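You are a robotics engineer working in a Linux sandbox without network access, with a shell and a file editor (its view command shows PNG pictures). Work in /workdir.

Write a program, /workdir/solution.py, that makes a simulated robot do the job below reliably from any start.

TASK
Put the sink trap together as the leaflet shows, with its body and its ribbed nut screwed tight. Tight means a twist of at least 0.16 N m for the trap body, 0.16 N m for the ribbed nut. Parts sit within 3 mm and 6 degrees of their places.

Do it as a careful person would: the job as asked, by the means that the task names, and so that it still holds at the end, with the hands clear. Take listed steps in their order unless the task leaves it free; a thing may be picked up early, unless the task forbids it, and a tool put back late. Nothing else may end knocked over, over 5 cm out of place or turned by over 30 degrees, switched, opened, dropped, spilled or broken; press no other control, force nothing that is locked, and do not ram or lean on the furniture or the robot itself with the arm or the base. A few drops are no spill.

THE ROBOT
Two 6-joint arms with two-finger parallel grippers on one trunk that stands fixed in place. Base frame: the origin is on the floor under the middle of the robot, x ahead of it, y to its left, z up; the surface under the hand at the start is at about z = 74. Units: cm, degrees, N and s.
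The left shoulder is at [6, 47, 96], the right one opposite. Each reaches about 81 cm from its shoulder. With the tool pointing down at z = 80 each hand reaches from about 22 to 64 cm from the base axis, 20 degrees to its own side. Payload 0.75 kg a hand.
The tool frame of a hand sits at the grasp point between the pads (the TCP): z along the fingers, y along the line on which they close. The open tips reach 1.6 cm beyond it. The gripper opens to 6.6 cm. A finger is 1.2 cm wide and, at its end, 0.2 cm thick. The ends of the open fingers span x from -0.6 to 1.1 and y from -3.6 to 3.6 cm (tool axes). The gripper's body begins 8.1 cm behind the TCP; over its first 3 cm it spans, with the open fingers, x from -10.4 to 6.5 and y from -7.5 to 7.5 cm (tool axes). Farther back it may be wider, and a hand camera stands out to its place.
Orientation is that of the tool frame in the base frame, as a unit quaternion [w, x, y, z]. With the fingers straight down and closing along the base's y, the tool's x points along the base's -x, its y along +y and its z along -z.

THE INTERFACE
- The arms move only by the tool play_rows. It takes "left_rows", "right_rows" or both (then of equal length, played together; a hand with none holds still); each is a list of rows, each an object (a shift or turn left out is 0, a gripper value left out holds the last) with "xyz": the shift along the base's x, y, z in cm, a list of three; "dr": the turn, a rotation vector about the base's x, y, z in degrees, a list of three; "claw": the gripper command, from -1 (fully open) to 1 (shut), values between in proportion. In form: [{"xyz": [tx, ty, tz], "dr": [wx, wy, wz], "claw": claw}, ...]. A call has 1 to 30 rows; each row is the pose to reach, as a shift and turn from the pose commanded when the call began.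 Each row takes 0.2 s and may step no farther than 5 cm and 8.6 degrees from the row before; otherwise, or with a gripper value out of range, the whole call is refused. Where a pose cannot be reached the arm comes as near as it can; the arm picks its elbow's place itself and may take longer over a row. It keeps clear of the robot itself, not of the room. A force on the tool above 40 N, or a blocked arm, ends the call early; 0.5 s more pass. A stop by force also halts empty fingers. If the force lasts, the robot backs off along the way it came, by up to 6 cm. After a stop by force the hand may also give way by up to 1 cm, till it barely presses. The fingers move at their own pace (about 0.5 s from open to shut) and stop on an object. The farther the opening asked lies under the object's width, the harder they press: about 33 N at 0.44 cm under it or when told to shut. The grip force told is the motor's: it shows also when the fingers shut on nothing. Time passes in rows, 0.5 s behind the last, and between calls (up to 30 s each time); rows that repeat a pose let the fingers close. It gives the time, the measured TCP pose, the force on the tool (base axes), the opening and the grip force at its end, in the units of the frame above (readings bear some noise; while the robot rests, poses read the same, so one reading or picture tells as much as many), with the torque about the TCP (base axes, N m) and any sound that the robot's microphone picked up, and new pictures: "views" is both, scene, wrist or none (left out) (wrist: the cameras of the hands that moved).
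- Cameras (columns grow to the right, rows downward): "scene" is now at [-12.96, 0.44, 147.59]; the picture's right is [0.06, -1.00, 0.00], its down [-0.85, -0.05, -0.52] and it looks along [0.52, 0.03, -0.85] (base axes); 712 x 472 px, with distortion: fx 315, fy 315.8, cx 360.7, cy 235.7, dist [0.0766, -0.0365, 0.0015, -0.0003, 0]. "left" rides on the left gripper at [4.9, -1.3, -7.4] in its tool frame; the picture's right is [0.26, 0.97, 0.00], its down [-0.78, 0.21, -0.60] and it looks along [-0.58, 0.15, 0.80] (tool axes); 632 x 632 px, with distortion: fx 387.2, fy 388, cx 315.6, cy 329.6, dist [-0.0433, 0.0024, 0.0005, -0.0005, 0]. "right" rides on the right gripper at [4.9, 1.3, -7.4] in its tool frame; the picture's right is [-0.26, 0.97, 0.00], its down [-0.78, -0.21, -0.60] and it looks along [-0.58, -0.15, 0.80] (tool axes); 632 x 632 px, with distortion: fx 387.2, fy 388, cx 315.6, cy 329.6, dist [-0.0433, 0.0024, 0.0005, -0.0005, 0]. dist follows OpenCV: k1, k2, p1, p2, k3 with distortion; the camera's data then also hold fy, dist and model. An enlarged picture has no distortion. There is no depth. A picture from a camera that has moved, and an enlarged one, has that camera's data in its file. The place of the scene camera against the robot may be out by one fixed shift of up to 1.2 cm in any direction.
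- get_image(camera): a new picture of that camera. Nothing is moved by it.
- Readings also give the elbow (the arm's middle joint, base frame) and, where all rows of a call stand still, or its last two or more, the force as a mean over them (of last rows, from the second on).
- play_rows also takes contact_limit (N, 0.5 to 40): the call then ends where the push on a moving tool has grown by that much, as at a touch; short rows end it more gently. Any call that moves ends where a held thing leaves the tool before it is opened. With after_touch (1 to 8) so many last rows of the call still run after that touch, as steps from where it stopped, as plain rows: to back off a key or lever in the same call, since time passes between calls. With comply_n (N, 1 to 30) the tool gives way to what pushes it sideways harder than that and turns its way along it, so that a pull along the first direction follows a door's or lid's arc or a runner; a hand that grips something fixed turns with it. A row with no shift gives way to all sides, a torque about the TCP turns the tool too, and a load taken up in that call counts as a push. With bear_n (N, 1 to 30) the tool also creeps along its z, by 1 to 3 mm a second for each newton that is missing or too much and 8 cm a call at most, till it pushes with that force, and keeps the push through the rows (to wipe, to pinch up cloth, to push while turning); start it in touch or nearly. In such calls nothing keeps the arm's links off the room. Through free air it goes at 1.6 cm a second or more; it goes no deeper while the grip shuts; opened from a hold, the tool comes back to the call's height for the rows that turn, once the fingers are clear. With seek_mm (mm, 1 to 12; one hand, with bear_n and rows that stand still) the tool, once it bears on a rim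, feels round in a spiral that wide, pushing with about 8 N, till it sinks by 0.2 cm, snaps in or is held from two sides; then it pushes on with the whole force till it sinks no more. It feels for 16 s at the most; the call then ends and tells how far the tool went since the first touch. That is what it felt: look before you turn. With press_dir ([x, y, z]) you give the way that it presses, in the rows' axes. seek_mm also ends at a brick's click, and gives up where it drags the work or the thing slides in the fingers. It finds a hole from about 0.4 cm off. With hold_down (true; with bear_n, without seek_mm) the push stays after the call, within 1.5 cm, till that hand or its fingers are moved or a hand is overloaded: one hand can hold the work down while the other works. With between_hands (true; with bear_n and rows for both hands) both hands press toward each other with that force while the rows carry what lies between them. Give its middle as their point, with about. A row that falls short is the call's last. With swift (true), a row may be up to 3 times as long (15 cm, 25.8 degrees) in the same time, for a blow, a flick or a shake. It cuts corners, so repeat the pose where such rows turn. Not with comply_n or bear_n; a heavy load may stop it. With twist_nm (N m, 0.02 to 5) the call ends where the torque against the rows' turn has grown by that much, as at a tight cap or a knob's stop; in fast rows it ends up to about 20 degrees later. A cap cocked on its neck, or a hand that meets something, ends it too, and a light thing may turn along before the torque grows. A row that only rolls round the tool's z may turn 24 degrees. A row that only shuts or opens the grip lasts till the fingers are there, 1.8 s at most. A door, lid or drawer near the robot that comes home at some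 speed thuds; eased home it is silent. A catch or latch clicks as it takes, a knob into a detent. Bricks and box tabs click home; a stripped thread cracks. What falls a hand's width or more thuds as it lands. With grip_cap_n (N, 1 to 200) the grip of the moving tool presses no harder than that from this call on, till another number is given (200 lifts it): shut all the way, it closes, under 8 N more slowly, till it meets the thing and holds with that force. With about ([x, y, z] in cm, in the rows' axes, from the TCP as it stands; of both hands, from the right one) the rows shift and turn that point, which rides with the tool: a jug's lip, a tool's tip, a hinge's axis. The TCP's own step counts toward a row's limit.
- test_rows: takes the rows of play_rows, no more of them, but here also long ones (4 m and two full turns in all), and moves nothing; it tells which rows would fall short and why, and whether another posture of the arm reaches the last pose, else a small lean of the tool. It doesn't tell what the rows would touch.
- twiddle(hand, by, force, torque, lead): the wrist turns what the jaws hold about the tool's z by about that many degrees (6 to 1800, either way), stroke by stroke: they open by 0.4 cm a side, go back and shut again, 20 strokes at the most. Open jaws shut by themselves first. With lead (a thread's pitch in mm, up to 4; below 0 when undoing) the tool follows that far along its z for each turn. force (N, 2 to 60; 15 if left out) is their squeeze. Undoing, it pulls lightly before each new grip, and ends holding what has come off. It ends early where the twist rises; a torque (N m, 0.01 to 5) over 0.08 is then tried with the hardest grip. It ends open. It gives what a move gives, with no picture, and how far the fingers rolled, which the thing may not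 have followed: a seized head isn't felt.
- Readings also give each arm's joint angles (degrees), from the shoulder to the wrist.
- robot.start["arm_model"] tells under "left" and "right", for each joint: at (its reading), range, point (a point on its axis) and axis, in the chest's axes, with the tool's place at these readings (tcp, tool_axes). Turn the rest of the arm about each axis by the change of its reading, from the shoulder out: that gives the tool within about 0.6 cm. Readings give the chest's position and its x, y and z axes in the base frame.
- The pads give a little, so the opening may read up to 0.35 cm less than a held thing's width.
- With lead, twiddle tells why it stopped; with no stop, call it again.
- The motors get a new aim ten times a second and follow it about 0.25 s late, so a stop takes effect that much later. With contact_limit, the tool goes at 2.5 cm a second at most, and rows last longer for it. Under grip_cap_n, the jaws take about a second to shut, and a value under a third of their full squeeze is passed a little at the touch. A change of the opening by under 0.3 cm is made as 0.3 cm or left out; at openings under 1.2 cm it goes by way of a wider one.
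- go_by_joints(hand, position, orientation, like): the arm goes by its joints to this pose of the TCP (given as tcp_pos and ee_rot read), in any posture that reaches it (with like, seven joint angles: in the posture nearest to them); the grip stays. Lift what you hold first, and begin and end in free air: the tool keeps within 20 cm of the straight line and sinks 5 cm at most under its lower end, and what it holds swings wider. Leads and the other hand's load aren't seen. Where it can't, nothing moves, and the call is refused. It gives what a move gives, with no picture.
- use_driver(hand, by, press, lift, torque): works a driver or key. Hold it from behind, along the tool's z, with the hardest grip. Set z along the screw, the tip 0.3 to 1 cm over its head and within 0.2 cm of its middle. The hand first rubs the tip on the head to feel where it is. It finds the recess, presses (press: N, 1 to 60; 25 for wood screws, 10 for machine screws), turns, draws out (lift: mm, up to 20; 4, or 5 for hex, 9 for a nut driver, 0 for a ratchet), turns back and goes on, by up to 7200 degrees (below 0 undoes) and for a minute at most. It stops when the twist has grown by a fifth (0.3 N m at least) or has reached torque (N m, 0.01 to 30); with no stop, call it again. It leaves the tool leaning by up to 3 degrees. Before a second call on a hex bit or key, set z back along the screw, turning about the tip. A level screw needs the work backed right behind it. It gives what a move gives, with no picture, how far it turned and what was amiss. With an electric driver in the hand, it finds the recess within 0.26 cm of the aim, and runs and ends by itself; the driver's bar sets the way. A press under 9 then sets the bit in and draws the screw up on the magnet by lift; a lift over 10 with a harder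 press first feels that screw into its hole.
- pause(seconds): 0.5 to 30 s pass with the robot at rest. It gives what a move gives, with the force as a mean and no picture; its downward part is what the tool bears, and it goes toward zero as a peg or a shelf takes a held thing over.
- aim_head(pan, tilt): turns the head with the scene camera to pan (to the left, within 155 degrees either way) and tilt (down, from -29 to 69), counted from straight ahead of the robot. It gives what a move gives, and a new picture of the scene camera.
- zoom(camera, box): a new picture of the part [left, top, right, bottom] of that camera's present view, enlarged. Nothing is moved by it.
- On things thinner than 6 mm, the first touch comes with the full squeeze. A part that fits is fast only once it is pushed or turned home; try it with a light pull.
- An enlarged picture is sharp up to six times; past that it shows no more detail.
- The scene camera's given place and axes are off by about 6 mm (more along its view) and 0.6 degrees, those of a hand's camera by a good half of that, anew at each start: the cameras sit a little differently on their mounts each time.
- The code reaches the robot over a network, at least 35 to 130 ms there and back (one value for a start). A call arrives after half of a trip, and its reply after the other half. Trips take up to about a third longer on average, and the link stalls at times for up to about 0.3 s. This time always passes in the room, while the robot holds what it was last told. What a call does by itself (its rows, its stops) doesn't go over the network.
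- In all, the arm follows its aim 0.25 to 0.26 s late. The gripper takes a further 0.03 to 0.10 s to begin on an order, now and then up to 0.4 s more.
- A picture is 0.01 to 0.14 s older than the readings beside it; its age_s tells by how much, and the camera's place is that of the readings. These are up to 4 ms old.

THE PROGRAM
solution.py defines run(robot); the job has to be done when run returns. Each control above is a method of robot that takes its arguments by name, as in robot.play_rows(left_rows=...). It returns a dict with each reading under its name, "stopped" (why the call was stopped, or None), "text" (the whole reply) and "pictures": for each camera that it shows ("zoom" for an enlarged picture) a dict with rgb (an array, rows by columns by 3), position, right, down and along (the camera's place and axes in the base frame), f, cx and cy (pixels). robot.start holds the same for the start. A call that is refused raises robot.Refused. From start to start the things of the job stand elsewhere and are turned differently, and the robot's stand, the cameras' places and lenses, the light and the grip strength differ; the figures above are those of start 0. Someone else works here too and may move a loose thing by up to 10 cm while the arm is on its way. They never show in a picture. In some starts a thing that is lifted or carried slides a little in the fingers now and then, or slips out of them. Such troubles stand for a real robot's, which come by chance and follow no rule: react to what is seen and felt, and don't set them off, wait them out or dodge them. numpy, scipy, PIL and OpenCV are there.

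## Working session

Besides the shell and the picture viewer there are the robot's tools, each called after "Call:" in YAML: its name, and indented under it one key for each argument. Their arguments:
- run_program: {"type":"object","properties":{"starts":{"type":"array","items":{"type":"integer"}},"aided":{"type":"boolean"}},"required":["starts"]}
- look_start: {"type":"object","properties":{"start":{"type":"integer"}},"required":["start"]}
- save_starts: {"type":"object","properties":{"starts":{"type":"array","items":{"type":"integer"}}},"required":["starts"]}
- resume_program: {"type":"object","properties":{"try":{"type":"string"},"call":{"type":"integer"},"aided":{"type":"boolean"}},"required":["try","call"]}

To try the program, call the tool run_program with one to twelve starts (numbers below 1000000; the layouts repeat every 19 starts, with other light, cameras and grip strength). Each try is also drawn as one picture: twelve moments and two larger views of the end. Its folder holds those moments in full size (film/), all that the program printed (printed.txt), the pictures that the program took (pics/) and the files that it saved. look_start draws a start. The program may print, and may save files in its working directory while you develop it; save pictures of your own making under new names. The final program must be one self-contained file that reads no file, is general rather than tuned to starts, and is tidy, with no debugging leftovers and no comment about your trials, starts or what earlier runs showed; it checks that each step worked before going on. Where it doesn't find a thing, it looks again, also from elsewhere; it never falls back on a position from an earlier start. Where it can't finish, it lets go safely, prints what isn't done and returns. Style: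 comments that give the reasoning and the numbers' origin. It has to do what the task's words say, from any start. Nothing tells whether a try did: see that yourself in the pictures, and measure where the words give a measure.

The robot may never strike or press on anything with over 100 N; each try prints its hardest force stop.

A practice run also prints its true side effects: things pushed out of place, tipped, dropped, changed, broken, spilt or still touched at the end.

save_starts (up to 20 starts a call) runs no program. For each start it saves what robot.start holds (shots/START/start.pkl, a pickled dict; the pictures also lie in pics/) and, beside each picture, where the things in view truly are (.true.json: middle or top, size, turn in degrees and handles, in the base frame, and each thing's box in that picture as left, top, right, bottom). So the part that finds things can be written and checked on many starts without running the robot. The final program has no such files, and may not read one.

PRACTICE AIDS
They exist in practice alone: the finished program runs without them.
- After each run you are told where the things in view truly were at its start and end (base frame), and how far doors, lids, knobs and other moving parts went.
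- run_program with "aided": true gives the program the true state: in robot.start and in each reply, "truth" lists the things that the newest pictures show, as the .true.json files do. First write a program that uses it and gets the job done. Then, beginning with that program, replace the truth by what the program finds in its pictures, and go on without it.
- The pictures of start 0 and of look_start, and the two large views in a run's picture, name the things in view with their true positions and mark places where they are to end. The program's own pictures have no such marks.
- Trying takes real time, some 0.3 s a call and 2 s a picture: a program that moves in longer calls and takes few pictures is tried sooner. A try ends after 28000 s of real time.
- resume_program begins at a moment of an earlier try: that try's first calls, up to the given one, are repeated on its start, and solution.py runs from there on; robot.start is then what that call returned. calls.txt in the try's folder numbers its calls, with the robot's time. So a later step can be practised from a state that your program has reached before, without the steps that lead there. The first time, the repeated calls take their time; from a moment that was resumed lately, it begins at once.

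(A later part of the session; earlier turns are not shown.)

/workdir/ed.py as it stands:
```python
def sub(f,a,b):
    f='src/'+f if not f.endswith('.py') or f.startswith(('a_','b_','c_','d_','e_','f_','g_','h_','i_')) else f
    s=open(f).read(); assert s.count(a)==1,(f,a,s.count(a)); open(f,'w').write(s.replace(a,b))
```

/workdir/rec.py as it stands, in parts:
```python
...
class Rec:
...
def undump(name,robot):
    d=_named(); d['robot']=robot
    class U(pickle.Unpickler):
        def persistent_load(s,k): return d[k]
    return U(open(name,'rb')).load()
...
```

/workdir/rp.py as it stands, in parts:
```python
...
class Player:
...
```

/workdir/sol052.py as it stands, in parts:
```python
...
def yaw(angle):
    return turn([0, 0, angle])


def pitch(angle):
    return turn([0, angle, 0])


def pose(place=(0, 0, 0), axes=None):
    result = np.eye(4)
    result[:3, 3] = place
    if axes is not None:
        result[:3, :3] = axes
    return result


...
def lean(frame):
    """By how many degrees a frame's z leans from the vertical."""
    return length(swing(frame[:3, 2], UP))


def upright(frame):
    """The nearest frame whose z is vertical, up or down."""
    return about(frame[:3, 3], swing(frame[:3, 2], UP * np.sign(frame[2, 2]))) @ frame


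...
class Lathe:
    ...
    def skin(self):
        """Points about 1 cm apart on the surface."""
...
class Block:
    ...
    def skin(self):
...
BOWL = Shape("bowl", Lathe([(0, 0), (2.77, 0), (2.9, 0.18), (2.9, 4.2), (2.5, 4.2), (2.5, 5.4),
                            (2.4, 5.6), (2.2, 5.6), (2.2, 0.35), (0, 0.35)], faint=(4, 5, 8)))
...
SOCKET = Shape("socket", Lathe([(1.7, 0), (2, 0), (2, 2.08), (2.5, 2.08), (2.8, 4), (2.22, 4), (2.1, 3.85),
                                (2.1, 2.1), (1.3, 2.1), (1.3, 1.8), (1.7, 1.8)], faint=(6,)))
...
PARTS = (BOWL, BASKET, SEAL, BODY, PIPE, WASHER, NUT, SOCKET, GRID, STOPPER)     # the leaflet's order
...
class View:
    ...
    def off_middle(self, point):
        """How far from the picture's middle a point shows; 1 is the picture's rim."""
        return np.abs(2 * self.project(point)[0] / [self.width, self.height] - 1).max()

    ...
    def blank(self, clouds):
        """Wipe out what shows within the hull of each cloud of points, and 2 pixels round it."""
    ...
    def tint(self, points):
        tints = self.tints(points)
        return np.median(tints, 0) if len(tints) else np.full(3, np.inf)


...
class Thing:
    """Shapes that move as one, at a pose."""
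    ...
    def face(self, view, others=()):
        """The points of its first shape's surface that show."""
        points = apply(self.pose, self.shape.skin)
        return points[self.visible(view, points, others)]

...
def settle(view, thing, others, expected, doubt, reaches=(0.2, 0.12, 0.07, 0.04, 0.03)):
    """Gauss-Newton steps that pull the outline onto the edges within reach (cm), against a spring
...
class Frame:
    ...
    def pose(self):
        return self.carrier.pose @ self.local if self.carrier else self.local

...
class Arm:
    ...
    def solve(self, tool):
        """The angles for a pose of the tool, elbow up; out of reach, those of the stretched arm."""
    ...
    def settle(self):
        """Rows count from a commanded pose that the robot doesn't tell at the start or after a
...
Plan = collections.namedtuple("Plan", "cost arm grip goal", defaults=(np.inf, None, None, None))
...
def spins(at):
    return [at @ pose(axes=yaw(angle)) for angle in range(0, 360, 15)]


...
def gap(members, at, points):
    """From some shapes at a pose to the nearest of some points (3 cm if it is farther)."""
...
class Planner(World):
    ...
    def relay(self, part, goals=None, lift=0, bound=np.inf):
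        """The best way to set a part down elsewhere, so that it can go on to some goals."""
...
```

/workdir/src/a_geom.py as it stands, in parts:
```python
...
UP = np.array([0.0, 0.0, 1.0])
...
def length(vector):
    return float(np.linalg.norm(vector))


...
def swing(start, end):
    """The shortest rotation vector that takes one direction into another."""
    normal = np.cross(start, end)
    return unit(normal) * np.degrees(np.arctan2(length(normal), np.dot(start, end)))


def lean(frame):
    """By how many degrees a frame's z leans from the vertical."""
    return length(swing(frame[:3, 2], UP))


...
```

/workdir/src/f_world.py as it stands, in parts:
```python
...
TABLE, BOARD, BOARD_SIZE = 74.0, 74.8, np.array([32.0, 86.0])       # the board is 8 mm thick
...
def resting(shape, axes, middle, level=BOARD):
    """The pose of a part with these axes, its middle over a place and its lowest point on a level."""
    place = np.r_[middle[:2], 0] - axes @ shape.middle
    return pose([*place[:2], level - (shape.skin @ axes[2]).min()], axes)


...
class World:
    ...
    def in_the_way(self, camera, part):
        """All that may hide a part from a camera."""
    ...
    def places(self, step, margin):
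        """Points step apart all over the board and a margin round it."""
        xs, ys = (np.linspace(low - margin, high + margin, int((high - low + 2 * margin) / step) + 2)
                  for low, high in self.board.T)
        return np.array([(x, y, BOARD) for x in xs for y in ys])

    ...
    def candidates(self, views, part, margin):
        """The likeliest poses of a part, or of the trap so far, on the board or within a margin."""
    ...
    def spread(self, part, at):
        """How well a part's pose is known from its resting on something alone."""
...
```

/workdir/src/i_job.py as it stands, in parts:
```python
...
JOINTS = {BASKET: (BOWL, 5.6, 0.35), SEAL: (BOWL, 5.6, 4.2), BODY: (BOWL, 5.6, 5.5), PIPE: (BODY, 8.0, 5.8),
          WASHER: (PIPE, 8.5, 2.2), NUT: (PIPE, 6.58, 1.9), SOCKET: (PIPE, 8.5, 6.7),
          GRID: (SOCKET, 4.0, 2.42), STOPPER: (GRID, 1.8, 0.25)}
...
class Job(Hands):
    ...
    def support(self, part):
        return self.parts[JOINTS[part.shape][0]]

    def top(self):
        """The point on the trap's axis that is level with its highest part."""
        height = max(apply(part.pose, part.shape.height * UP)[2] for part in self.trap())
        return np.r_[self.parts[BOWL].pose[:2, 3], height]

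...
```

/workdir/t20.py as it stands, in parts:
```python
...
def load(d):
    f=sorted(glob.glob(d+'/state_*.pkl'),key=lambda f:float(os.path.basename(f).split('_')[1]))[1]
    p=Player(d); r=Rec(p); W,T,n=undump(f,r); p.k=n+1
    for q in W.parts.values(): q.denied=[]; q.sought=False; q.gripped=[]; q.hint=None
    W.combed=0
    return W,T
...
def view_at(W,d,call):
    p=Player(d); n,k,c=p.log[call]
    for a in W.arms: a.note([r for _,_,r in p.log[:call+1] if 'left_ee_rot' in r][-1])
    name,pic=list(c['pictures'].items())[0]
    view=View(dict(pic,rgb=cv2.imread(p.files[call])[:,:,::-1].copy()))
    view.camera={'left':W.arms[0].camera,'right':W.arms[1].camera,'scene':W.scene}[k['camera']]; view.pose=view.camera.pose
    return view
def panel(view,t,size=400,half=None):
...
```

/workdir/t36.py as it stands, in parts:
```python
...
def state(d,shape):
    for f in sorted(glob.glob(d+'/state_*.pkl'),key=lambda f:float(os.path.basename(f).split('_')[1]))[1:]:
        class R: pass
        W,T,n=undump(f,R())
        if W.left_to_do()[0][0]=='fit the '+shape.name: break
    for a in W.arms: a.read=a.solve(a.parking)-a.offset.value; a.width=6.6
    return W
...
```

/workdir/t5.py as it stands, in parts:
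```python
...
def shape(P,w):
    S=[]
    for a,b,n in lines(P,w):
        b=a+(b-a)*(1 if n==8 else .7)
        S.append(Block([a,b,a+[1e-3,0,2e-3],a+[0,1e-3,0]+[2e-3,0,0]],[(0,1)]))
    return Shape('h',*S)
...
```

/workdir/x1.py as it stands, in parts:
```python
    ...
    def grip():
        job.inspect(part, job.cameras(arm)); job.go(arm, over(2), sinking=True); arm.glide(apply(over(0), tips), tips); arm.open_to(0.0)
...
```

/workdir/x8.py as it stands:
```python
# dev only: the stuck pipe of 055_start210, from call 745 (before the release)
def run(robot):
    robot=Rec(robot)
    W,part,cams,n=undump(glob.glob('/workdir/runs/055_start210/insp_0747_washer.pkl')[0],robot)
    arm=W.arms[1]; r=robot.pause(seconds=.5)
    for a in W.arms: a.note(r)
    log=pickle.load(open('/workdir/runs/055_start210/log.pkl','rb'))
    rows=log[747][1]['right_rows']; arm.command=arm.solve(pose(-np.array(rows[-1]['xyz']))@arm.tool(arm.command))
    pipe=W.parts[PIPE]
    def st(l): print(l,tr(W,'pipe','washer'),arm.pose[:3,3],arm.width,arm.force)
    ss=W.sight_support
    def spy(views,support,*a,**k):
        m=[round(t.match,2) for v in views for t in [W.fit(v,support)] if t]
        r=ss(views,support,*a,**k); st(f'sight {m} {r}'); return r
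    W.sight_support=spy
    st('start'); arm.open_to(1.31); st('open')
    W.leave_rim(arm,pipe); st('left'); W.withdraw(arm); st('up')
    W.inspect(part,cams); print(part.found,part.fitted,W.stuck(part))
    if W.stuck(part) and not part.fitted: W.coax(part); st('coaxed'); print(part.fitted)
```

Call:
resume_program:
  try: "055_start210"
  call: 745
  aided: true

```text
start 210: the program crashed; ended at 1447 s after 11 calls; force stops 0; side effects: none; picture: runs/068_start210/film.png
truly, at the start (base frame, cm): dirt basket middle [45.5, 9.1, 78.2], turned 125.0 degrees; trap seal middle [29.5, 16.5, 75.8], turned -90.0 degrees; inlet pipe middle [51.0, 40.2, 79.0], turned 58.0 degrees; pipe washer middle [29.5, -13.5, 75.9], turned -90.0 degrees; waste socket middle [52.3, -27.9, 76.8], turned -42.0 degrees; waste grid middle [30.1, 0.6, 75.7], turned -37.0 degrees; waste stopper middle [30.3, -20.6, 76.4], turned 95.0 degrees; trap body middle [49.1, 17.2, 77.4], turned 6.0 degrees; ribbed nut middle [28.4, -29.5, 75.9], turned 14.0 degrees; trap bowl middle [42.0, 1.5, 77.6], turned -90.0 degrees; prep board middle [38.0, 1.5, 74.8], turned -90.0 degrees; leaflet middle [68.3, 0.2, 87.3], turned -98.0 degrees
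truly, at the end (base frame, cm): trap seal middle [39.3, -2.8, 79.2], turned -124.0 degrees; inlet pipe middle [39.4, -2.8, 89.4], turned 6.0 degrees; pipe washer middle [39.4, -2.8, 87.7], turned -102.0 degrees; waste socket middle [52.3, -27.9, 76.8], turned -42.0 degrees; waste grid middle [30.1, 0.6, 75.7], turned -37.0 degrees; waste stopper middle [30.3, -20.6, 76.4], turned 95.0 degrees; trap body middle [39.2, -4.2, 83.4], turned -97.0 degrees; ribbed nut middle [28.4, -29.5, 75.9], turned 14.0 degrees; trap bowl middle [39.4, -2.8, 77.6], turned -123.0 degrees; prep board middle [38.0, 1.5, 74.8], turned -90.0 degrees; leaflet middle [68.3, 0.2, 87.3], turned -98.0 degrees
start pipe[39.6, -2.9] t3 z85.2 wash[39.8, -3.0] t2 z93.0 [40.99 -3.9  95.21] 0.17 [1.98 2.3  3.1 ]
open pipe[39.5, -2.6] t2 z85.2 wash[39.4, -2.6] t1 z87.4 [41.06 -3.89 95.25] 1.25 [2.82 3.48 3.22]
sight [np.float64(0.18)] False pipe[39.4, -2.8] t3 z86.9 wash[39.4, -2.9] t0 z87.4 [40.98 -3.99 97.  ] 1.25 [ -7.  -10.3  -3.1]
sight [np.float64(0.86)] True pipe[39.4, -2.8] t0 z85.2 wash[39.4, -2.8] t0 z87.4 [40.91 -4.   97.38] 1.25 [-4.5 -5.7 -0.4]
left pipe[39.4, -2.8] t0 z85.2 wash[39.4, -2.8] t0 z87.4 [40.91 -4.   97.38] 1.25 [-4.5 -5.7 -0.4]
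up pipe[39.4, -2.8] t0 z85.2 wash[39.4, -2.8] t0 z87.4 [40.83 -4.05 99.95] 1.25 [-0.8 -1.2  0.3]
Traceback (most recent call last):
  File "solution.py", line 2361, in run
    W.inspect(part,cams); print(part.found,part.fitted,W.stuck(part))
    ~~~~~~~~~^^^^^^^^^^^
  File "solution.py", line 2279, in <lambda>
    old=getattr(cls,name); setattr(cls,name,lambda self,*a,**k: f(old,self,*a,**k))
                                                                ~^^^^^^^^^^^^^^^^^
  File "solution.py", line 2318, in _
    dump(self,(self,part,cameras,len(self.robot.log)),'insp_%04d_%s.pkl'%(self.robot.n,part.shape.name))
    ~~~~^^^^^^^^^^^^^^^^^^^^^^^^^^^^^^^^^^^^^^^^^^^^^^^^^^^^^^^^^^^^^^^^^^^^^^^^^^^^^^^^^^^^^^^^^^^^^^^^
  File "solution.py", line 2258, in dump
    P(open(name,'wb')).dump(what)
    ~~~~~~~~~~~~~~~~~~~~~~~^^^^^^
AttributeError: Can't get local object 'run.<locals>.spy'
```

```bash
cd /workdir; for s in 202 205 206 208; do echo "=== $s"; grep -n -E "^==|TROUBLE|DROP|drop" runs/055_start$s/out.txt | tail -22 | cut -c1-170; done; cat x5.py
```

```text
=== 202
458:  DROP 631 socket row 9 of 24 [33.8  -1.06 96.94]
459:  TROUBLE 631 the right arm was stopped (let go)
460:== fit the socket (again)  t 1161.4 n 637 (call 637)
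500:  TROUBLE 689 the socket isn't to be found
501:== fit the socket (again)  t 1411.0 n 692 (call 692)
560:  TROUBLE 743 the socket isn't to be found
561:== fit the socket (again)  t 1664.7 n 746 (call 746)
602:  TROUBLE 767 there is no way to take the socket
603:== fit the socket (again)  t 1747.6 n 770 (call 770)
627:  TROUBLE 783 there is no way to take the socket
628:== fit the socket (again)  t 1779.5 n 786 (call 786)
652:  TROUBLE 799 there is no way to take the socket
653:== fit the socket (again)  t 1811.2 n 802 (call 802)
677:  TROUBLE 815 there is no way to take the socket
678:== fit the socket (again)  t 1843.5 n 818 (call 818)
702:  TROUBLE 831 there is no way to take the socket
703:== fit the socket (again)  t 1875.3 n 834 (call 834)
727:  TROUBLE 847 there is no way to take the socket
728:== fit the socket (again)  t 1907.2 n 850 (call 850)
752:  TROUBLE 863 there is no way to take the socket
753:== fit the socket (again)  t 1939.3 n 866 (call 866)
777:  TROUBLE 879 there is no way to take the socket
=== 205
403:  TROUBLE 549 the right arm was stopped (let go)
404:== fit the washer (again)  t 1040.8 n 555 (call 555)
431:  DROP 588 washer row 9 of 30 [ 35.75 -19.33  80.8 ]
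432:  TROUBLE 588 the right arm was stopped (let go)
433:== fit the washer (again)  t 1116.1 n 594 (call 594)
461:  DROP 626 washer row 19 of 24 [30.22 -5.61 95.65]
462:  TROUBLE 626 the right arm was stopped (let go)
463:== fit the washer (again)  t 1187.1 n 632 (call 632)
542:== fit the nut  t 1288.2 n 685 (call 685)
556:  DROP 708 nut row 16 of 30 [36.44 -3.87 94.8 ]
557:  TROUBLE 708 the right arm was stopped (let go)
558:== fit the nut (again)  t 1334.7 n 714 (call 714)
581:== fit the nut  t 1378.0 n 731 (call 731)
589:== fit the nut  t 1385.5 n 736 (call 736)
597:== fit the nut  t 1393.0 n 741 (call 741)
605:== fit the nut  t 1400.2 n 746 (call 746)
613:== fit the nut  t 1407.2 n 751 (call 751)
621:== fit the nut  t 1413.7 n 756 (call 756)
629:== fit the nut  t 1420.9 n 761 (call 761)
637:== fit the nut  t 1428.9 n 766 (call 766)
645:== fit the nut  t 1436.3 n 771 (call 771)
653:== fit the nut  t 1443.8 n 776 (call 776)
=== 206
468:  DROP 563 washer row 13 of 26 [41.69  4.71 97.66]
469:  TROUBLE 563 the right arm was stopped (let go)
470:== fit the washer (again)  t 1095.3 n 569 (call 569)
540:  TROUBLE 621 the washer isn't to be found
541:== fit the washer (again)  t 1244.5 n 624 (call 624)
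611:  TROUBLE 675 the washer isn't to be found
612:== fit the washer (again)  t 1391.9 n 678 (call 678)
685:  TROUBLE 729 the washer isn't to be found
686:== fit the washer (again)  t 1542.2 n 732 (call 732)
756:  TROUBLE 783 the washer isn't to be found
757:== fit the washer (again)  t 1686.9 n 786 (call 786)
827:  TROUBLE 837 the washer isn't to be found
828:== fit the washer (again)  t 1835.3 n 840 (call 840)
901:  TROUBLE 891 the washer isn't to be found
902:== fit the washer (again)  t 1985.0 n 894 (call 894)
972:  TROUBLE 945 the washer isn't to be found
973:== fit the washer (again)  t 2127.7 n 948 (call 948)
1043:  TROUBLE 999 the washer isn't to be found
1044:== fit the washer (again)  t 2273.5 n 1002 (call 1002)
1117:  TROUBLE 1053 the washer isn't to be found
1118:== fit the washer (again)  t 2421.1 n 1056 (call 1056)
1187:  TROUBLE 1107 the washer isn't to be found
=== 208
268:== fit the seal (again)  t 570.4 n 287 (call 287)
358:  TROUBLE 339 the seal isn't to be found
359:== fit the seal (again)  t 706.9 n 342 (call 342)
448:  TROUBLE 393 the seal isn't to be found
449:== fit the seal (again)  t 850.0 n 396 (call 396)
548:  TROUBLE 447 the seal isn't to be found
549:== fit the seal (again)  t 991.0 n 450 (call 450)
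637:  TROUBLE 501 the seal isn't to be found
638:== fit the seal (again)  t 1121.3 n 504 (call 504)
727:  TROUBLE 555 the seal isn't to be found
728:== fit the seal (again)  t 1259.3 n 558 (call 558)
826:  TROUBLE 609 the seal isn't to be found
827:== fit the seal (again)  t 1398.0 n 612 (call 612)
916:  TROUBLE 663 the seal isn't to be found
917:== fit the seal (again)  t 1526.0 n 666 (call 666)
1006:  TROUBLE 717 the seal isn't to be found
1007:== fit the seal (again)  t 1667.3 n 720 (call 720)
1106:  TROUBLE 771 the seal isn't to be found
1107:== fit the seal (again)  t 1808.9 n 774 (call 774)
1195:  TROUBLE 825 the seal isn't to be found
1196:== fit the seal (again)  t 1939.0 n 828 (call 828)
1284:  TROUBLE 879 the seal isn't to be found
# dev only: recovery test. The hand lets go of its load in mid-carry.
_sub=[]; _count=collections.Counter(); _rng=[]; _due=[None]
TRIES=12; DROPS=3
GROUPS=[(BOWL,BASKET,SEAL,BODY),(PIPE,WASHER,NUT),(SOCKET,GRID,STOPPER)]
_ltd=Job.left_to_do
def _left(self):
    if not _sub:
        seed=int(abs(self.robot.start['left_tcp_pos'][0]*1000+self.robot.start['pictures']['scene']['f']*77777+self.robot.start['pictures']['left']['f']*7777))
        _rng.append(np.random.default_rng(seed)); _sub.extend(GROUPS[_rng[0].choice(3,p=[.4,.3,.3])]); LOG('group',[s.name for s in _sub])
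    return [s for s in _ltd(self) if PARTS.index(s[2].shape)<=PARTS.index(_sub[-1]) and not (s[2].shape is _sub[-1] and s[0].startswith('screw'))]
Job.left_to_do=_left
@_wrap(Hands,'go')
def _(old,self,arm,tool,**k):
    s=arm.load and arm.load.shape
    if s in _sub and _count[s]<(1 if s is BOWL else DROPS) and not arm.load.fitted: _count[s]+=1; _due[0]=arm
    old(self,arm,tool,**k)
@_wrap(Arm,'play')
def _(old,self,rows,**k):
    if _due[0] is not self: return old(self,rows,**k)
    _due[0]=None; n=int(_rng[0].integers(2,max(min(len(rows),20),3)))
    claw=float(np.clip(1-2*(self.width+1.2)/WIDEST,-1,1))
    old(self,rows[:n]+[dict(r,claw=claw) for r in rows[n:n+3]] if rows[n:] else rows+[dict(rows[-1],claw=claw)]*3)
    self.settle(); self.open_to(0.); self.stopped='let go'; LOG('  DROP',self.robot.n,self.load.shape.name,'row',n,'of',len(rows),self.load.pose[:3,3])
@_wrap(Hands,'survey')
def _(old,self):
    old(self)
    if _count:
        part=self.left_to_do()[0][2]; t=self.robot.truth.get(part.shape.name)
        LOG('  LIES',self.robot.n,part.shape.name,tr(self,part.shape.name),'trap',self.parts[BOWL].pose[:2,3],'believed',part.found and (part.thing().middle,round(lean(part.pose))),'missing',[p.shape.name for p in self.missing()])
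@_wrap(Job,'bare')
def _(old,self,above,part):
    b=old(self,above,part); LOG('  bare',part.shape.name,b); return b
@_wrap(Job,'make_room')
def _(old,self,part):
    LOG('  ROOM',part.shape.name); return old(self,part)
```

```bash
cd /workdir && for s in 202 205 206 208; do echo "=== $s"; grep -E "LIES|ROOM" runs/055_start$s/out.txt | tail -2 | cut -c1-250; done; sed -n 461,602p runs/055_start202/out.txt | grep -v "^     m" | cut -c1-200; ls runs/055_start202 | head -30; cat t20.py; cat t36.py
```

```text
=== 202
  LIES 870 socket sock[44.6, 5.0] t180 z74.8 trap [29.31 -2.11] believed (array([68.53,  2.74, 76.49]), 81) missing []
  ROOM socket
=== 205
  LIES 780 nut nut[35.4, -0.9] t90 z74.4 trap [30.27 -5.46] believed (array([35.21, -1.07, 77.18]), 91) missing []
  ROOM nut
=== 206
  LIES 1006 washer wash[43.5, 3.2] t45 z74.2 trap [40.42  6.29] believed False missing ['washer']
  LIES 1060 washer wash[43.5, 3.2] t45 z74.2 trap [40.41  6.28] believed False missing ['washer']
=== 208
  LIES 778 seal seal[32.6, 0.9] t90 z74.1 trap [31.31 -2.48] believed False missing ['seal']
  LIES 832 seal seal[32.6, 0.9] t90 z74.1 trap [31.29 -2.49] believed False missing ['seal']
  search 642 **socket
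  LIES 642 socket sock[44.6, 5.0] t180 z74.8 trap [29.29 -2.07] believed False missing ['socket']
  inspect 650 socket True False [0.06 0.34 6.63] lean 4.1 sock[44.6, 5.0] t180 z74.8 pipe[29.5, -2.4] t0 z85.2
  bare socket True
  search 655 **socket
  search 658 **socket
  search 661 **socket
  search 664 **socket
  search 667 **socket
  search 670 **socket
  search 673 **socket
  search 676 **socket
  search 679 **socket
  search 682 **socket
  search 685 **socket
  search 688 **socket
  TROUBLE 689 the socket isn't to be found
== fit the socket (again)  t 1411.0 n 692 (call 692)
  search 696 **socket
  LIES 696 socket sock[44.6, 5.0] t180 z74.8 trap [29.3  -2.11] believed False missing ['socket']
  inspect 704 socket True False [0.11 1.18 7.46] lean 6.3 sock[44.6, 5.0] t180 z74.8 pipe[29.5, -2.4] t0 z85.2
  bare socket True
  search 709 **socket
  search 712 **socket
  search 715 **socket
  search 718 **socket
  search 721 **socket
  search 724 **socket
  search 727 **socket
  search 730 **socket
  search 733 **socket
  search 736 **socket
  search 739 **socket
  search 742 **socket
  TROUBLE 743 the socket isn't to be found
== fit the socket (again)  t 1664.7 n 746 (call 746)
  search 750 **socket
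  LIES 750 socket sock[44.6, 5.0] t180 z74.8 trap [29.3  -2.12] believed False missing ['socket']
  inspect 758 socket True False [0.14 0.5  7.62] lean 6.2 sock[44.6, 5.0] t180 z74.8 pipe[29.5, -2.4] t0 z85.2
  bare socket True
  search 763 **socket
  search 766 sock[69.07  4.64] l81
  ROOM socket
  TROUBLE 767 there is no way to take the socket
calls.txt
film
film.png
insp_0112_basket.pkl
insp_0153_seal.pkl
insp_0170_seal.pkl
insp_0211_body.pkl
insp_0227_body.pkl
insp_0243_body.pkl
insp_0263_body.pkl
insp_0283_body.pkl
insp_0307_body.pkl
insp_0358_pipe.pkl
insp_0397_washer.pkl
insp_0444_nut.pkl
insp_0458_nut.pkl
insp_0475_nut.pkl
insp_0495_nut.pkl
insp_0515_nut.pkl
insp_0534_nut.pkl
insp_0554_nut.pkl
insp_0605_socket.pkl
insp_0648_socket.pkl
insp_0702_socket.pkl
insp_0756_socket.pkl
log.pkl
m0155_right_seal.jpg
m0229_right_bowl.jpg
m0558_left_body.jpg
m0604_left_bowl.jpg
# search test on the survey of a recorded run (state after prepare): t20.py RUN [part]
import sys,glob,os,time
from rp import Player,End
exec(''.join(open(f).read() for f in sorted(glob.glob('/workdir/src/*.py')))+open('rec.py').read())
LOG=lambda *a:None
def load(d):
    f=sorted(glob.glob(d+'/state_*.pkl'),key=lambda f:float(os.path.basename(f).split('_')[1]))[1]
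    p=Player(d); r=Rec(p); W,T,n=undump(f,r); p.k=n+1
    for q in W.parts.values(): q.denied=[]; q.sought=False; q.gripped=[]; q.hint=None
    W.combed=0
    return W,T
def draw(view,things,name,crop=None):
    im=cv2.cvtColor(view.rgb,cv2.COLOR_RGB2BGR)
    for t,c in things:
        for u,v in t.outline(view,(),4)[1]: cv2.circle(im,(int(u*8),int(v*8)),4,c,-1,16,3)
    cv2.imwrite(name,im)
def view_at(W,d,call):
    p=Player(d); n,k,c=p.log[call]
    for a in W.arms: a.note([r for _,_,r in p.log[:call+1] if 'left_ee_rot' in r][-1])
    name,pic=list(c['pictures'].items())[0]
    view=View(dict(pic,rgb=cv2.imread(p.files[call])[:,:,::-1].copy()))
    view.camera={'left':W.arms[0].camera,'right':W.arms[1].camera,'scene':W.scene}[k['camera']]; view.pose=view.camera.pose
    return view
def panel(view,t,size=400,half=None):
    _,px,n,w=t.outline(view,(),4); m=nearest_edges(view,px,n,0.02*view.scale(t.middle)+.7)[1]
    half=half or int(view.scale(t.middle)*t.shape.size*1.3)
    u,v=view.project(t.middle)[0].astype(int); k=size/2/half
    M=np.array([[k,0,size/2-k*u],[0,k,size/2-k*v]])
    im=cv2.warpAffine(cv2.cvtColor(view.rgb,cv2.COLOR_RGB2BGR),M,(size,size),flags=cv2.INTER_CUBIC); raw=im.copy()
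    for p,q in zip(px,m): cv2.circle(im,tuple((M@[*p,1]).astype(int)),1,(0,int(255*q),int(255*(1-q))),-1)
    e=view.edges(1); s=cv2.warpAffine((saturate(np.sqrt(e[...,0]+e[...,2]))*255).astype(np.uint8),M,(size,size))
    return np.hstack([raw,im,cv2.cvtColor(s,cv2.COLOR_GRAY2BGR)])
if __name__=='__main__':
  for d in sorted(glob.glob('runs/*'+sys.argv[1])):
    W,T=load(d); views=W.tiles(); name=(sys.argv[2:] or ['body'])[0]
    part=[p for s,p in W.parts.items() if s.name==name][0]; part.found=False
    [v.blank([skin(o.members,o.pose) for o in W.parts.values() if o.found]) for v in views]
    t0=time.time(); fits=sorted(W.candidates(views,part,2.0),key=lambda f:-f[0])
    print(d,T[name]['centre'],T[name]['tilt'],'%.1fs'%(time.time()-t0))
    for m,_,t,v in fits[:8]: print('   %.2f match %.2f least %.2f seen %.0f'%(m,t.match,t.least_match,t.seen),t.middle,'lean %.0f bear %.0f outlet z %.2f'%(lean(t.pose),bearing(t.pose[:3,2]),t.pose[2,0]),'tint',v.tint(t.face(v))-v.tint(W.places(2,-1)))
from t20 import *
from multiprocessing import Pool
def state(d,shape):
    for f in sorted(glob.glob(d+'/state_*.pkl'),key=lambda f:float(os.path.basename(f).split('_')[1]))[1:]:
        class R: pass
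        W,T,n=undump(f,R())
        if W.left_to_do()[0][0]=='fit the '+shape.name: break
    for a in W.arms: a.read=a.solve(a.parking)-a.offset.value; a.width=6.6
    return W
def one(arg):
    d,k,seed=arg; shape=PARTS[k]; rng=np.random.default_rng(seed); W=state(d,shape); part=W.parts[shape]; bowl=W.parts[BOWL]
    ways=[a for a,_ in attitudes(shape)]; axes=yaw(rng.uniform(0,360))@ways[rng.integers(len(ways))]; side=rng.uniform(0,360); want=rng.uniform(0,1)
    for r in np.arange(3,15,.1):
        part.local=resting(shape,axes,bowl.pose[:3,3]+r*heading(side))
        if min(gap(o.members,o.pose,skin(part.members,part.pose)) for o in W.trap())>want: break
    if W.level(part.thing().middle,-2)<BOARD or min([gap(o.members,o.pose,skin(part.members,part.pose)) for o in W.parts.values() if o is not part]+[gap(part.members,part.pose,np.concatenate(W.bars))])<0: return ''
    support,(_,entry,rest)=W.support(part),JOINTS[shape]
    goals=spins(upright(support.pose)@pose((entry+.7 if shape in RINGS else rest)*UP)); lift=W.top()[2]+2-goals[0][2,3]
    if shape is PIPE and lean(part.pose)>45 and part.pose[0,2]>0: part.local=part.local@pose(PIPE.height*UP,pitch(180))
    t0=time.time(); plan=W.plan(part,part.pose,goals,lift); relay=W.relay(part,goals,lift,plan.cost-2) if plan.cost>6 else Plan()
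    s='%s %-8s side %3.0f lean %3.0f bear %4.0f gap %.1f plan %.1f relay %.1f'%(d[-3:],shape.name,side,lean(part.pose),bearing(axes[:,2]),want,plan.cost,relay.cost)
    if not plan.arm and not relay.arm:
        best=min(W.places(1.0,-4.2),key=W.site_cost); s+=' ** any relay %.1f; trap: site %.1f->%.1f move %.1f'%(W.relay(part).cost,W.site_cost(bowl.pose[:3,3]),W.site_cost(best),W.plan(bowl,bowl.pose,spins(pose(best)),0).cost)
    return s+' %.0fs'%(time.time()-t0)
if __name__=='__main__':
  ds=sorted(glob.glob('runs/050*'))
  with Pool(3) as p:
    for l in p.imap(one,[(ds[(i*5+k)%12],k,100*k+i) for k in range(1,10) for i in range(9)]):
        if l: print(l,flush=True)
```

```bash
cd /workdir && cat > t39.py <<'E'
from t20 import *
d='runs/055_start202'
f=[f for f in glob.glob(d+'/state_1411*.pkl')][0]
p=Player(d); r=Rec(p); W,T,n=undump(f,r)
print([ (i,p.log[i][0],p.log[i][1].get('camera')) for i in range(692,712)])
views=[view_at(W,d,c) for c in range(693,697)]
part=W.parts[SOCKET]; part.found=False
for q in W.parts.values(): print(q.shape.name,q.found,q.fitted,q.pose[:3,3])
[v.blank([skin([m],t.pose) for t in W.in_the_way(v.camera,None) for m in t.members]) for v in views]
fits=sorted(W.candidates(views,part,2.0),key=lambda f:-f[0])
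for m,_,t,v in fits[:8]: print('   %.2f match %.2f least %.2f seen %.0f'%(m,t.match,t.least_match,t.seen),t.middle,'lean %.0f'%lean(t.pose),'tint',v.tint(t.face(v))-v.tint(W.places(2,-1)))
t=Thing(part.members,resting(SOCKET,pitch(180),np.array([44.6,5.0,0])))
v=min(views,key=lambda v:v.off_middle(t.middle))
settle(v,t,[],t.pose,np.diag(np.square(W.spread(part,t.pose))),reaches=(0.5, 0.3, 0.2, 0.12, 0.07, 0.05))
print(t.match,t.least_match,t.seen,t.middle)
cv2.imwrite('v/m.png',np.vstack([panel(v,t),cv2.resize(v.rgb[:,:,::-1],(1200,800))]))
E
OMP_NUM_THREADS=1 python3 t39.py
```

```text
[(692, 'pause', None), (693, 'zoom', 'scene'), (694, 'zoom', 'scene'), (695, 'zoom', 'scene'), (696, 'zoom', 'scene'), (697, 'zoom', 'scene'), (698, 'play_rows', None), (699, 'play_rows', None), (700, 'play_rows', None), (701, 'get_image', 'left'), (702, 'get_image', 'right'), (703, 'zoom', 'left'), (704, 'zoom', 'right'), (705, 'play_rows', None), (706, 'play_rows', None), (707, 'play_rows', None), (708, 'play_rows', None), (709, 'get_image', 'right'), (710, 'play_rows', None), (711, 'play_rows', None)]
bowl True True [29.26 -2.21 74.93]
basket True True [29.26 -2.21 75.28]
seal True True [29.25 -2.22 79.13]
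body True True [29.25 -2.22 79.56]
pipe True True [29.29 -2.22 85.36]
washer True True [29.31 -2.18 87.56]
nut True True [29.3  -2.2  86.42]
socket False False [0.07 0.34 6.67]
grid True False [ 43.34 -40.46  74.76]
stopper True False [ 35.66 -20.51  74.83]
   0.21 match 0.28 least 0.22 seen 67 [45.18  5.34 76.8 ] lean 0 tint [-0.1   0.22 -0.01]
   0.16 match 0.28 least 0.16 seen 68 [43.27  5.34 76.8 ] lean 0 tint [-0.17  0.21 -0.01]
   0.16 match 0.28 least 0.16 seen 68 [43.3   5.32 76.8 ] lean 0 tint [-0.17  0.21 -0.01]
   0.11 match 0.28 least 0.24 seen 45 [43.1   5.04 77.24] lean 78 tint [-0.23  0.19 -0.01]
   0.11 match 0.25 least 0.14 seen 67 [42.58  5.11 76.8 ] lean 0 tint [-0.23  0.2  -0.01]
   0.10 match 0.21 least 0.18 seen 28 [44.87  5.26 77.24] lean 79 tint [-0.11  0.21 -0.01]
   0.09 match 0.15 least 0.09 seen 58 [60.87 20.81 76.83] lean 3 tint [ 0.14  0.26 -0.01]
   0.05 match 0.19 least 0.05 seen 54 [60.39 17.24 77.07] lean 12 tint [ 0.17  0.27 -0.01]
0.7034825350873619 0.6449753221563606 66.27600074841862 [44.51  5.33 76.8 ]
```

View /workdir/v/m.png

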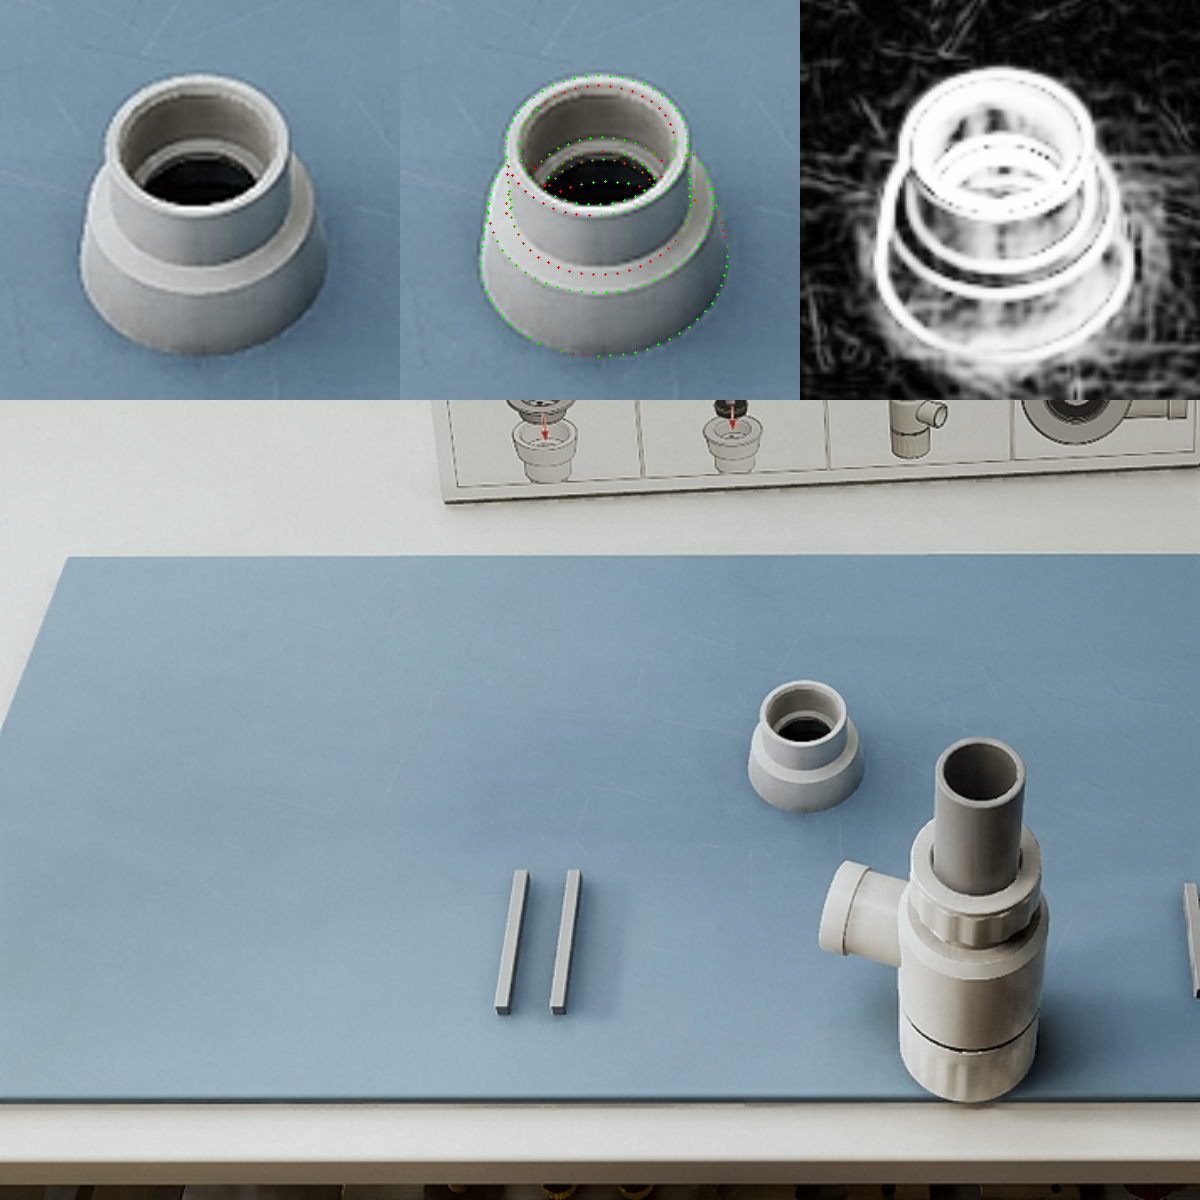

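```bash
cd /workdir && python3 - <<'E'
from ed import sub
sub('src/a_geom.py','''    return length(swing(frame[:3, 2], UP))''','''    return float(np.degrees(np.arctan2(length(frame[:2, 2]), frame[2, 2])))''')
E
grep -n "swing(\|lean(" src/*.py | cut -c1-160; OMP_NUM_THREADS=1 python3 t39.py | tail -9; grep -h LIES runs/055*/out.txt | grep -E " t1[2-8][0-9] " | cut -c1-200 | head -30
```

```text
src/a_geom.py:70:def swing(start, end):
src/a_geom.py:76:def lean(frame):
src/a_geom.py:83:    return about(frame[:3, 3], swing(frame[:3, 2], UP * np.sign(frame[2, 2]))) @ frame
src/c_vision.py:227:                       about(view.place, swing((thing.middle - view.place) / distance, ray))))
src/f_world.py:238:                strained = 0.05 * (kind > 0 and shape is not BODY) + 0.004 * abs(lean(thing.pose) - lean(start))
src/i_job.py:67:        if lean(bowl.pose) > 3 or self.site_cost(self.site) > self.site_cost(best) + (4 if bowl.fitted else 0.7):
src/i_job.py:81:            if part.shape is PIPE and lean(part.pose) > 45 and part.pose[0, 2] > 0:     # its ends are alike
src/i_job.py:118:        return (part.shape in RINGS and part.carrier and lean(part.local) < 25
src/i_job.py:150:            axes = turn(swing(goal[:3, 2], support.pose[:3, 2])) @ goal[:3, :3]
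src/i_job.py:227:        choices = [(min(lean(ring.local) / 3, 3) * (1 - abs(tool[:3, 1] @ low)) + 2 * (1 + tool[2, 2]), tool, (), tool)
src/i_job.py:312:        part.fitted = part.found and length(miss[:3, 3]) < 0.25 * leeway and lean(miss) < 4.5 * leeway
src/i_job.py:430:        if bowl.fitted and 1 < lean(bowl.pose) < 20:
   0.56 match 0.70 least 0.64 seen 66 [44.51  5.33 76.8 ] lean 180 tint [-0.2   0.22 -0.01]
   0.55 match 0.70 least 0.64 seen 66 [44.51  5.33 76.8 ] lean 180 tint [-0.2   0.22 -0.01]
   0.21 match 0.28 least 0.22 seen 67 [45.18  5.34 76.8 ] lean 0 tint [-0.1   0.22 -0.01]
   0.16 match 0.28 least 0.16 seen 68 [43.27  5.34 76.8 ] lean 0 tint [-0.17  0.21 -0.01]
   0.16 match 0.28 least 0.16 seen 68 [43.3   5.32 76.8 ] lean 0 tint [-0.17  0.21 -0.01]
   0.12 match 0.26 least 0.19 seen 65 [46.44  5.47 76.8 ] lean 180 tint [-0.09  0.19 -0.01]
   0.11 match 0.28 least 0.24 seen 45 [43.1   5.04 77.24] lean 78 tint [-0.23  0.19 -0.01]
   0.11 match 0.25 least 0.14 seen 67 [42.58  5.11 76.8 ] lean 0 tint [-0.23  0.2  -0.01]
0.7034825350873619 0.6449753221563606 66.27600074841862 [44.51  5.33 76.8 ]
  LIES 642 socket sock[44.6, 5.0] t180 z74.8 trap [29.29 -2.07] believed False missing ['socket']
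  LIES 696 socket sock[44.6, 5.0] t180 z74.8 trap [29.3  -2.11] believed False missing ['socket']
  LIES 750 socket sock[44.6, 5.0] t180 z74.8 trap [29.3  -2.12] believed False missing ['socket']
  LIES 774 socket sock[44.6, 5.0] t180 z74.8 trap [29.31 -2.12] believed (array([68.53,  2.74, 76.49]), 81) missing []
  LIES 790 socket sock[44.6, 5.0] t180 z74.8 trap [29.31 -2.12] believed (array([68.53,  2.75, 76.49]), 81) missing []
  LIES 806 socket sock[44.6, 5.0] t180 z74.8 trap [29.31 -2.12] believed (array([68.53,  2.74, 76.49]), 81) missing []
  LIES 822 socket sock[44.6, 5.0] t180 z74.8 trap [29.31 -2.11] believed (array([68.53,  2.74, 76.49]), 81) missing []
  LIES 838 socket sock[44.6, 5.0] t180 z74.8 trap [29.31 -2.12] believed (array([68.53,  2.74, 76.49]), 81) missing []
  LIES 854 socket sock[44.6, 5.0] t180 z74.8 trap [29.31 -2.11] believed (array([68.53,  2.74, 76.49]), 81) missing []
  LIES 870 socket sock[44.6, 5.0] t180 z74.8 trap [29.31 -2.11] believed (array([68.53,  2.74, 76.49]), 81) missing []
  LIES 653 socket sock[37.7, -13.4] t122 z74.7 trap [24.79  5.12] believed False missing ['socket']
  LIES 705 socket sock[37.7, -13.4] t122 z74.7 trap [24.79  5.13] believed False missing ['socket']
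  LIES 761 socket sock[37.7, -13.4] t122 z74.7 trap [24.79  5.12] believed False missing ['socket']
  LIES 813 socket sock[37.7, -13.4] t122 z74.7 trap [24.8   5.17] believed False missing ['socket']
  LIES 867 socket sock[37.7, -13.4] t122 z74.7 trap [24.79  5.18] believed False missing ['socket']
  LIES 923 socket sock[37.7, -13.4] t122 z74.7 trap [24.8   5.17] believed False missing ['socket']
  LIES 977 socket sock[37.7, -13.4] t122 z74.7 trap [24.8  5.2] believed False missing ['socket']
  LIES 1033 socket sock[37.7, -13.4] t122 z74.7 trap [24.8  5.2] believed False missing ['socket']
  LIES 1087 socket sock[37.7, -13.4] t122 z74.7 trap [24.8  5.2] believed False missing ['socket']
```

```bash
cd /workdir && cat t23.py; cat > t40.py <<'E'
from t36 import *
def one(arg):
    d,k,seed=arg; shape=PARTS[k]; rng=np.random.default_rng(seed)
    W=state(d,shape) if k else load(d)[0]; part=W.parts[shape]; bowl=W.parts[BOWL]
    for a in W.arms: a.read=a.solve(a.parking)-a.offset.value; a.width=6.6
    for _ in range(200):
        place=np.r_[W.board.mean(0)+rng.uniform(-1,1,2)*[12,30],BOARD]
        part.local=resting(shape,yaw(rng.uniform(0,360))@pitch(180),place)
        if min([gap(o.members,o.pose,skin(part.members,part.pose)) for o in W.parts.values() if o is not part]+[gap(part.members,part.pose,np.concatenate(W.bars))])>1.5: break
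    t0=time.time()
    if k:
        support,(_,entry,rest)=W.support(part),JOINTS[shape]
        goals=spins(upright(support.pose)@pose((rest)*UP)); lift=W.top()[2]+2-goals[0][2,3]
    else:
        W.site=bowl.pose[:3,3]; goals=spins(pose(min(W.places(1.0,-4.2),key=W.site_cost))); lift=0
    plan=W.plan(part,part.pose,goals,lift); relay=W.relay(part,goals,lift,plan.cost-2) if plan.cost>6 else Plan()
    f=lambda p:'%.1f'%p.cost+(' %s slant %.0f goal lean %.0f q %s'%(p.arm.side,-np.degrees(np.arctan2(p.grip[2,0],-p.grip[2,2])),lean(p.goal),p.arm.solve(p.goal@p.grip).round(0)) if p.arm else '')
    return '%s %-8s at %s plan %s relay %s %.0fs'%(d[-3:],shape.name,place[:2].round(0),f(plan),f(relay),time.time()-t0)
if __name__=='__main__':
  ds=sorted(glob.glob('runs/050*'))
  with Pool(2) as p:
    for l in p.imap(one,[(ds[(i*5+k)%12],k,100*k+i) for k in (0,6,7,8) for i in range(6)]): print(l,flush=True)
E
OMP_NUM_THREADS=1 timeout 550 python3 t40.py
```

```text
# full search regression on recorded surveys
from t20 import *
from multiprocessing import Pool
def truepose(t):
    c=np.array(t['centre'])
    if not t['name'].endswith('body') or t['tilt']<45: return pose([c[0],c[1],t['foot_top_z'][0]])
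    A=yaw(t['yaw'])@turn([90,0,0])@yaw(-11)
    return pose(c-A@[1.43,0,4],A)
def one(d):
    try: W,T=load(d); views=W.tiles()
    except BaseException as e: return d+' skip %r'%e
    T=dict(T,**W.robot.truth); t0=time.time()
    for p in W.parts.values(): p.found=False
    cand=W.candidates; allf=[]
    def spy(v,p,m):
        f=list(cand(v,p,m)); allf.extend(f); return f
    W.candidates=spy; W.search(views,W.missing()); first=[(p.shape.name,p.hint) for p in W.missing()]; W.search(views,W.missing()); out=[]
    e=np.median([p.pose[:3,3]-truepose(T[s.name])[:3,3] for s,p in W.parts.items()],0)
    for s,p in W.parts.items():
        TT=truepose(T[s.name])
        good=lambda P: length((P[:3,3]-TT[:3,3]-e)[:2])<1.5 and (P[:3,2]@TT[:3,2]>.9) and (s is not BODY or P[:3,0]@TT[:3,0]>.9)
        tr=max([f[0] for f in allf if f[1] is p and good(f[2].pose)]+[0])
        out.append('%s%s %.0f'%('' if p.found and good(p.pose) else '**',s.name[:3],100*tr)+('' if not p.found or good(p.pose) else '(WRONG %s %.0f)'%(p.pose[:3,3]-TT[:3,3]-e,lean(p.pose))))
    return '%s %.0fs scale %.1f %s %s'%(d[-11:],time.time()-t0,min(min(views,key=lambda v:v.off_middle(q)).scale(q) for q in W.places(8,2)),' '.join(out),first)
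with Pool(2) as p:
    for l in p.imap(one,sorted(sum([glob.glob('runs/'+a) for a in sys.argv[1:]],[]))): print(l,flush=True)
t12 bowl     at [39. -3.] plan inf relay 18.8 right slant -135 goal lean 90 q [13. 44. 90. 24. 85. 25.] 5s
t68 bowl     at [38. 24.] plan inf relay 19.6 left slant 135 goal lean 90 q [ -37.   41.  103.   12.   88. -132.] 4s
t87 bowl     at [28.  3.] plan inf relay 17.9 right slant -135 goal lean 90 q [ 21.  55.  67. -26.  96. -31.] 5s
t50 bowl     at [ 45. -22.] plan inf relay 20.4 right slant 135 goal lean 90 q [ 36.  50.  82. -13.  99. 129.] 4s
t83 bowl     at [49.  3.] plan inf relay 26.9 left slant 135 goal lean 90 q [-17.  58.  60. -34.  95. 158.] 5s
t26 bowl     at [45. 20.] plan inf relay 25.2 left slant 135 goal lean 90 q [ -22.   55.   66.   26.   96. -148.] 4s
t78 nut      at [ 36. -37.] plan inf relay inf 3s
t91 nut      at [ 50. -38.] plan inf relay inf 2s
t64 nut      at [33. 25.] plan inf relay inf 3s
t85 nut      at [ 40. -33.] plan inf relay inf 3s
t30 nut      at [ 31. -33.] plan inf relay inf 3s
t80 nut      at [38. 21.] plan inf relay inf 2s
t80 socket   at [42. 26.] plan inf relay inf 3s
t12 socket   at [54. 29.] plan inf relay inf 2s
t68 socket   at [46. -0.] plan inf relay inf 3s
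t87 socket   at [42. 11.] plan inf relay inf 3s
t50 socket   at [41. 24.] plan inf relay inf 3s
t83 socket   at [30. 10.] plan inf relay inf 4s
t83 grid     at [ 43. -24.] plan inf relay inf 1s
t26 grid     at [36. 28.] plan inf relay inf 1s
t78 grid     at [ 55. -13.] plan inf relay inf 1s
t91 grid     at [44. -8.] plan inf relay inf 1s
t64 grid     at [46. 13.] plan inf relay inf 1s
t85 grid     at [ 31. -27.] plan inf relay inf 1s
```

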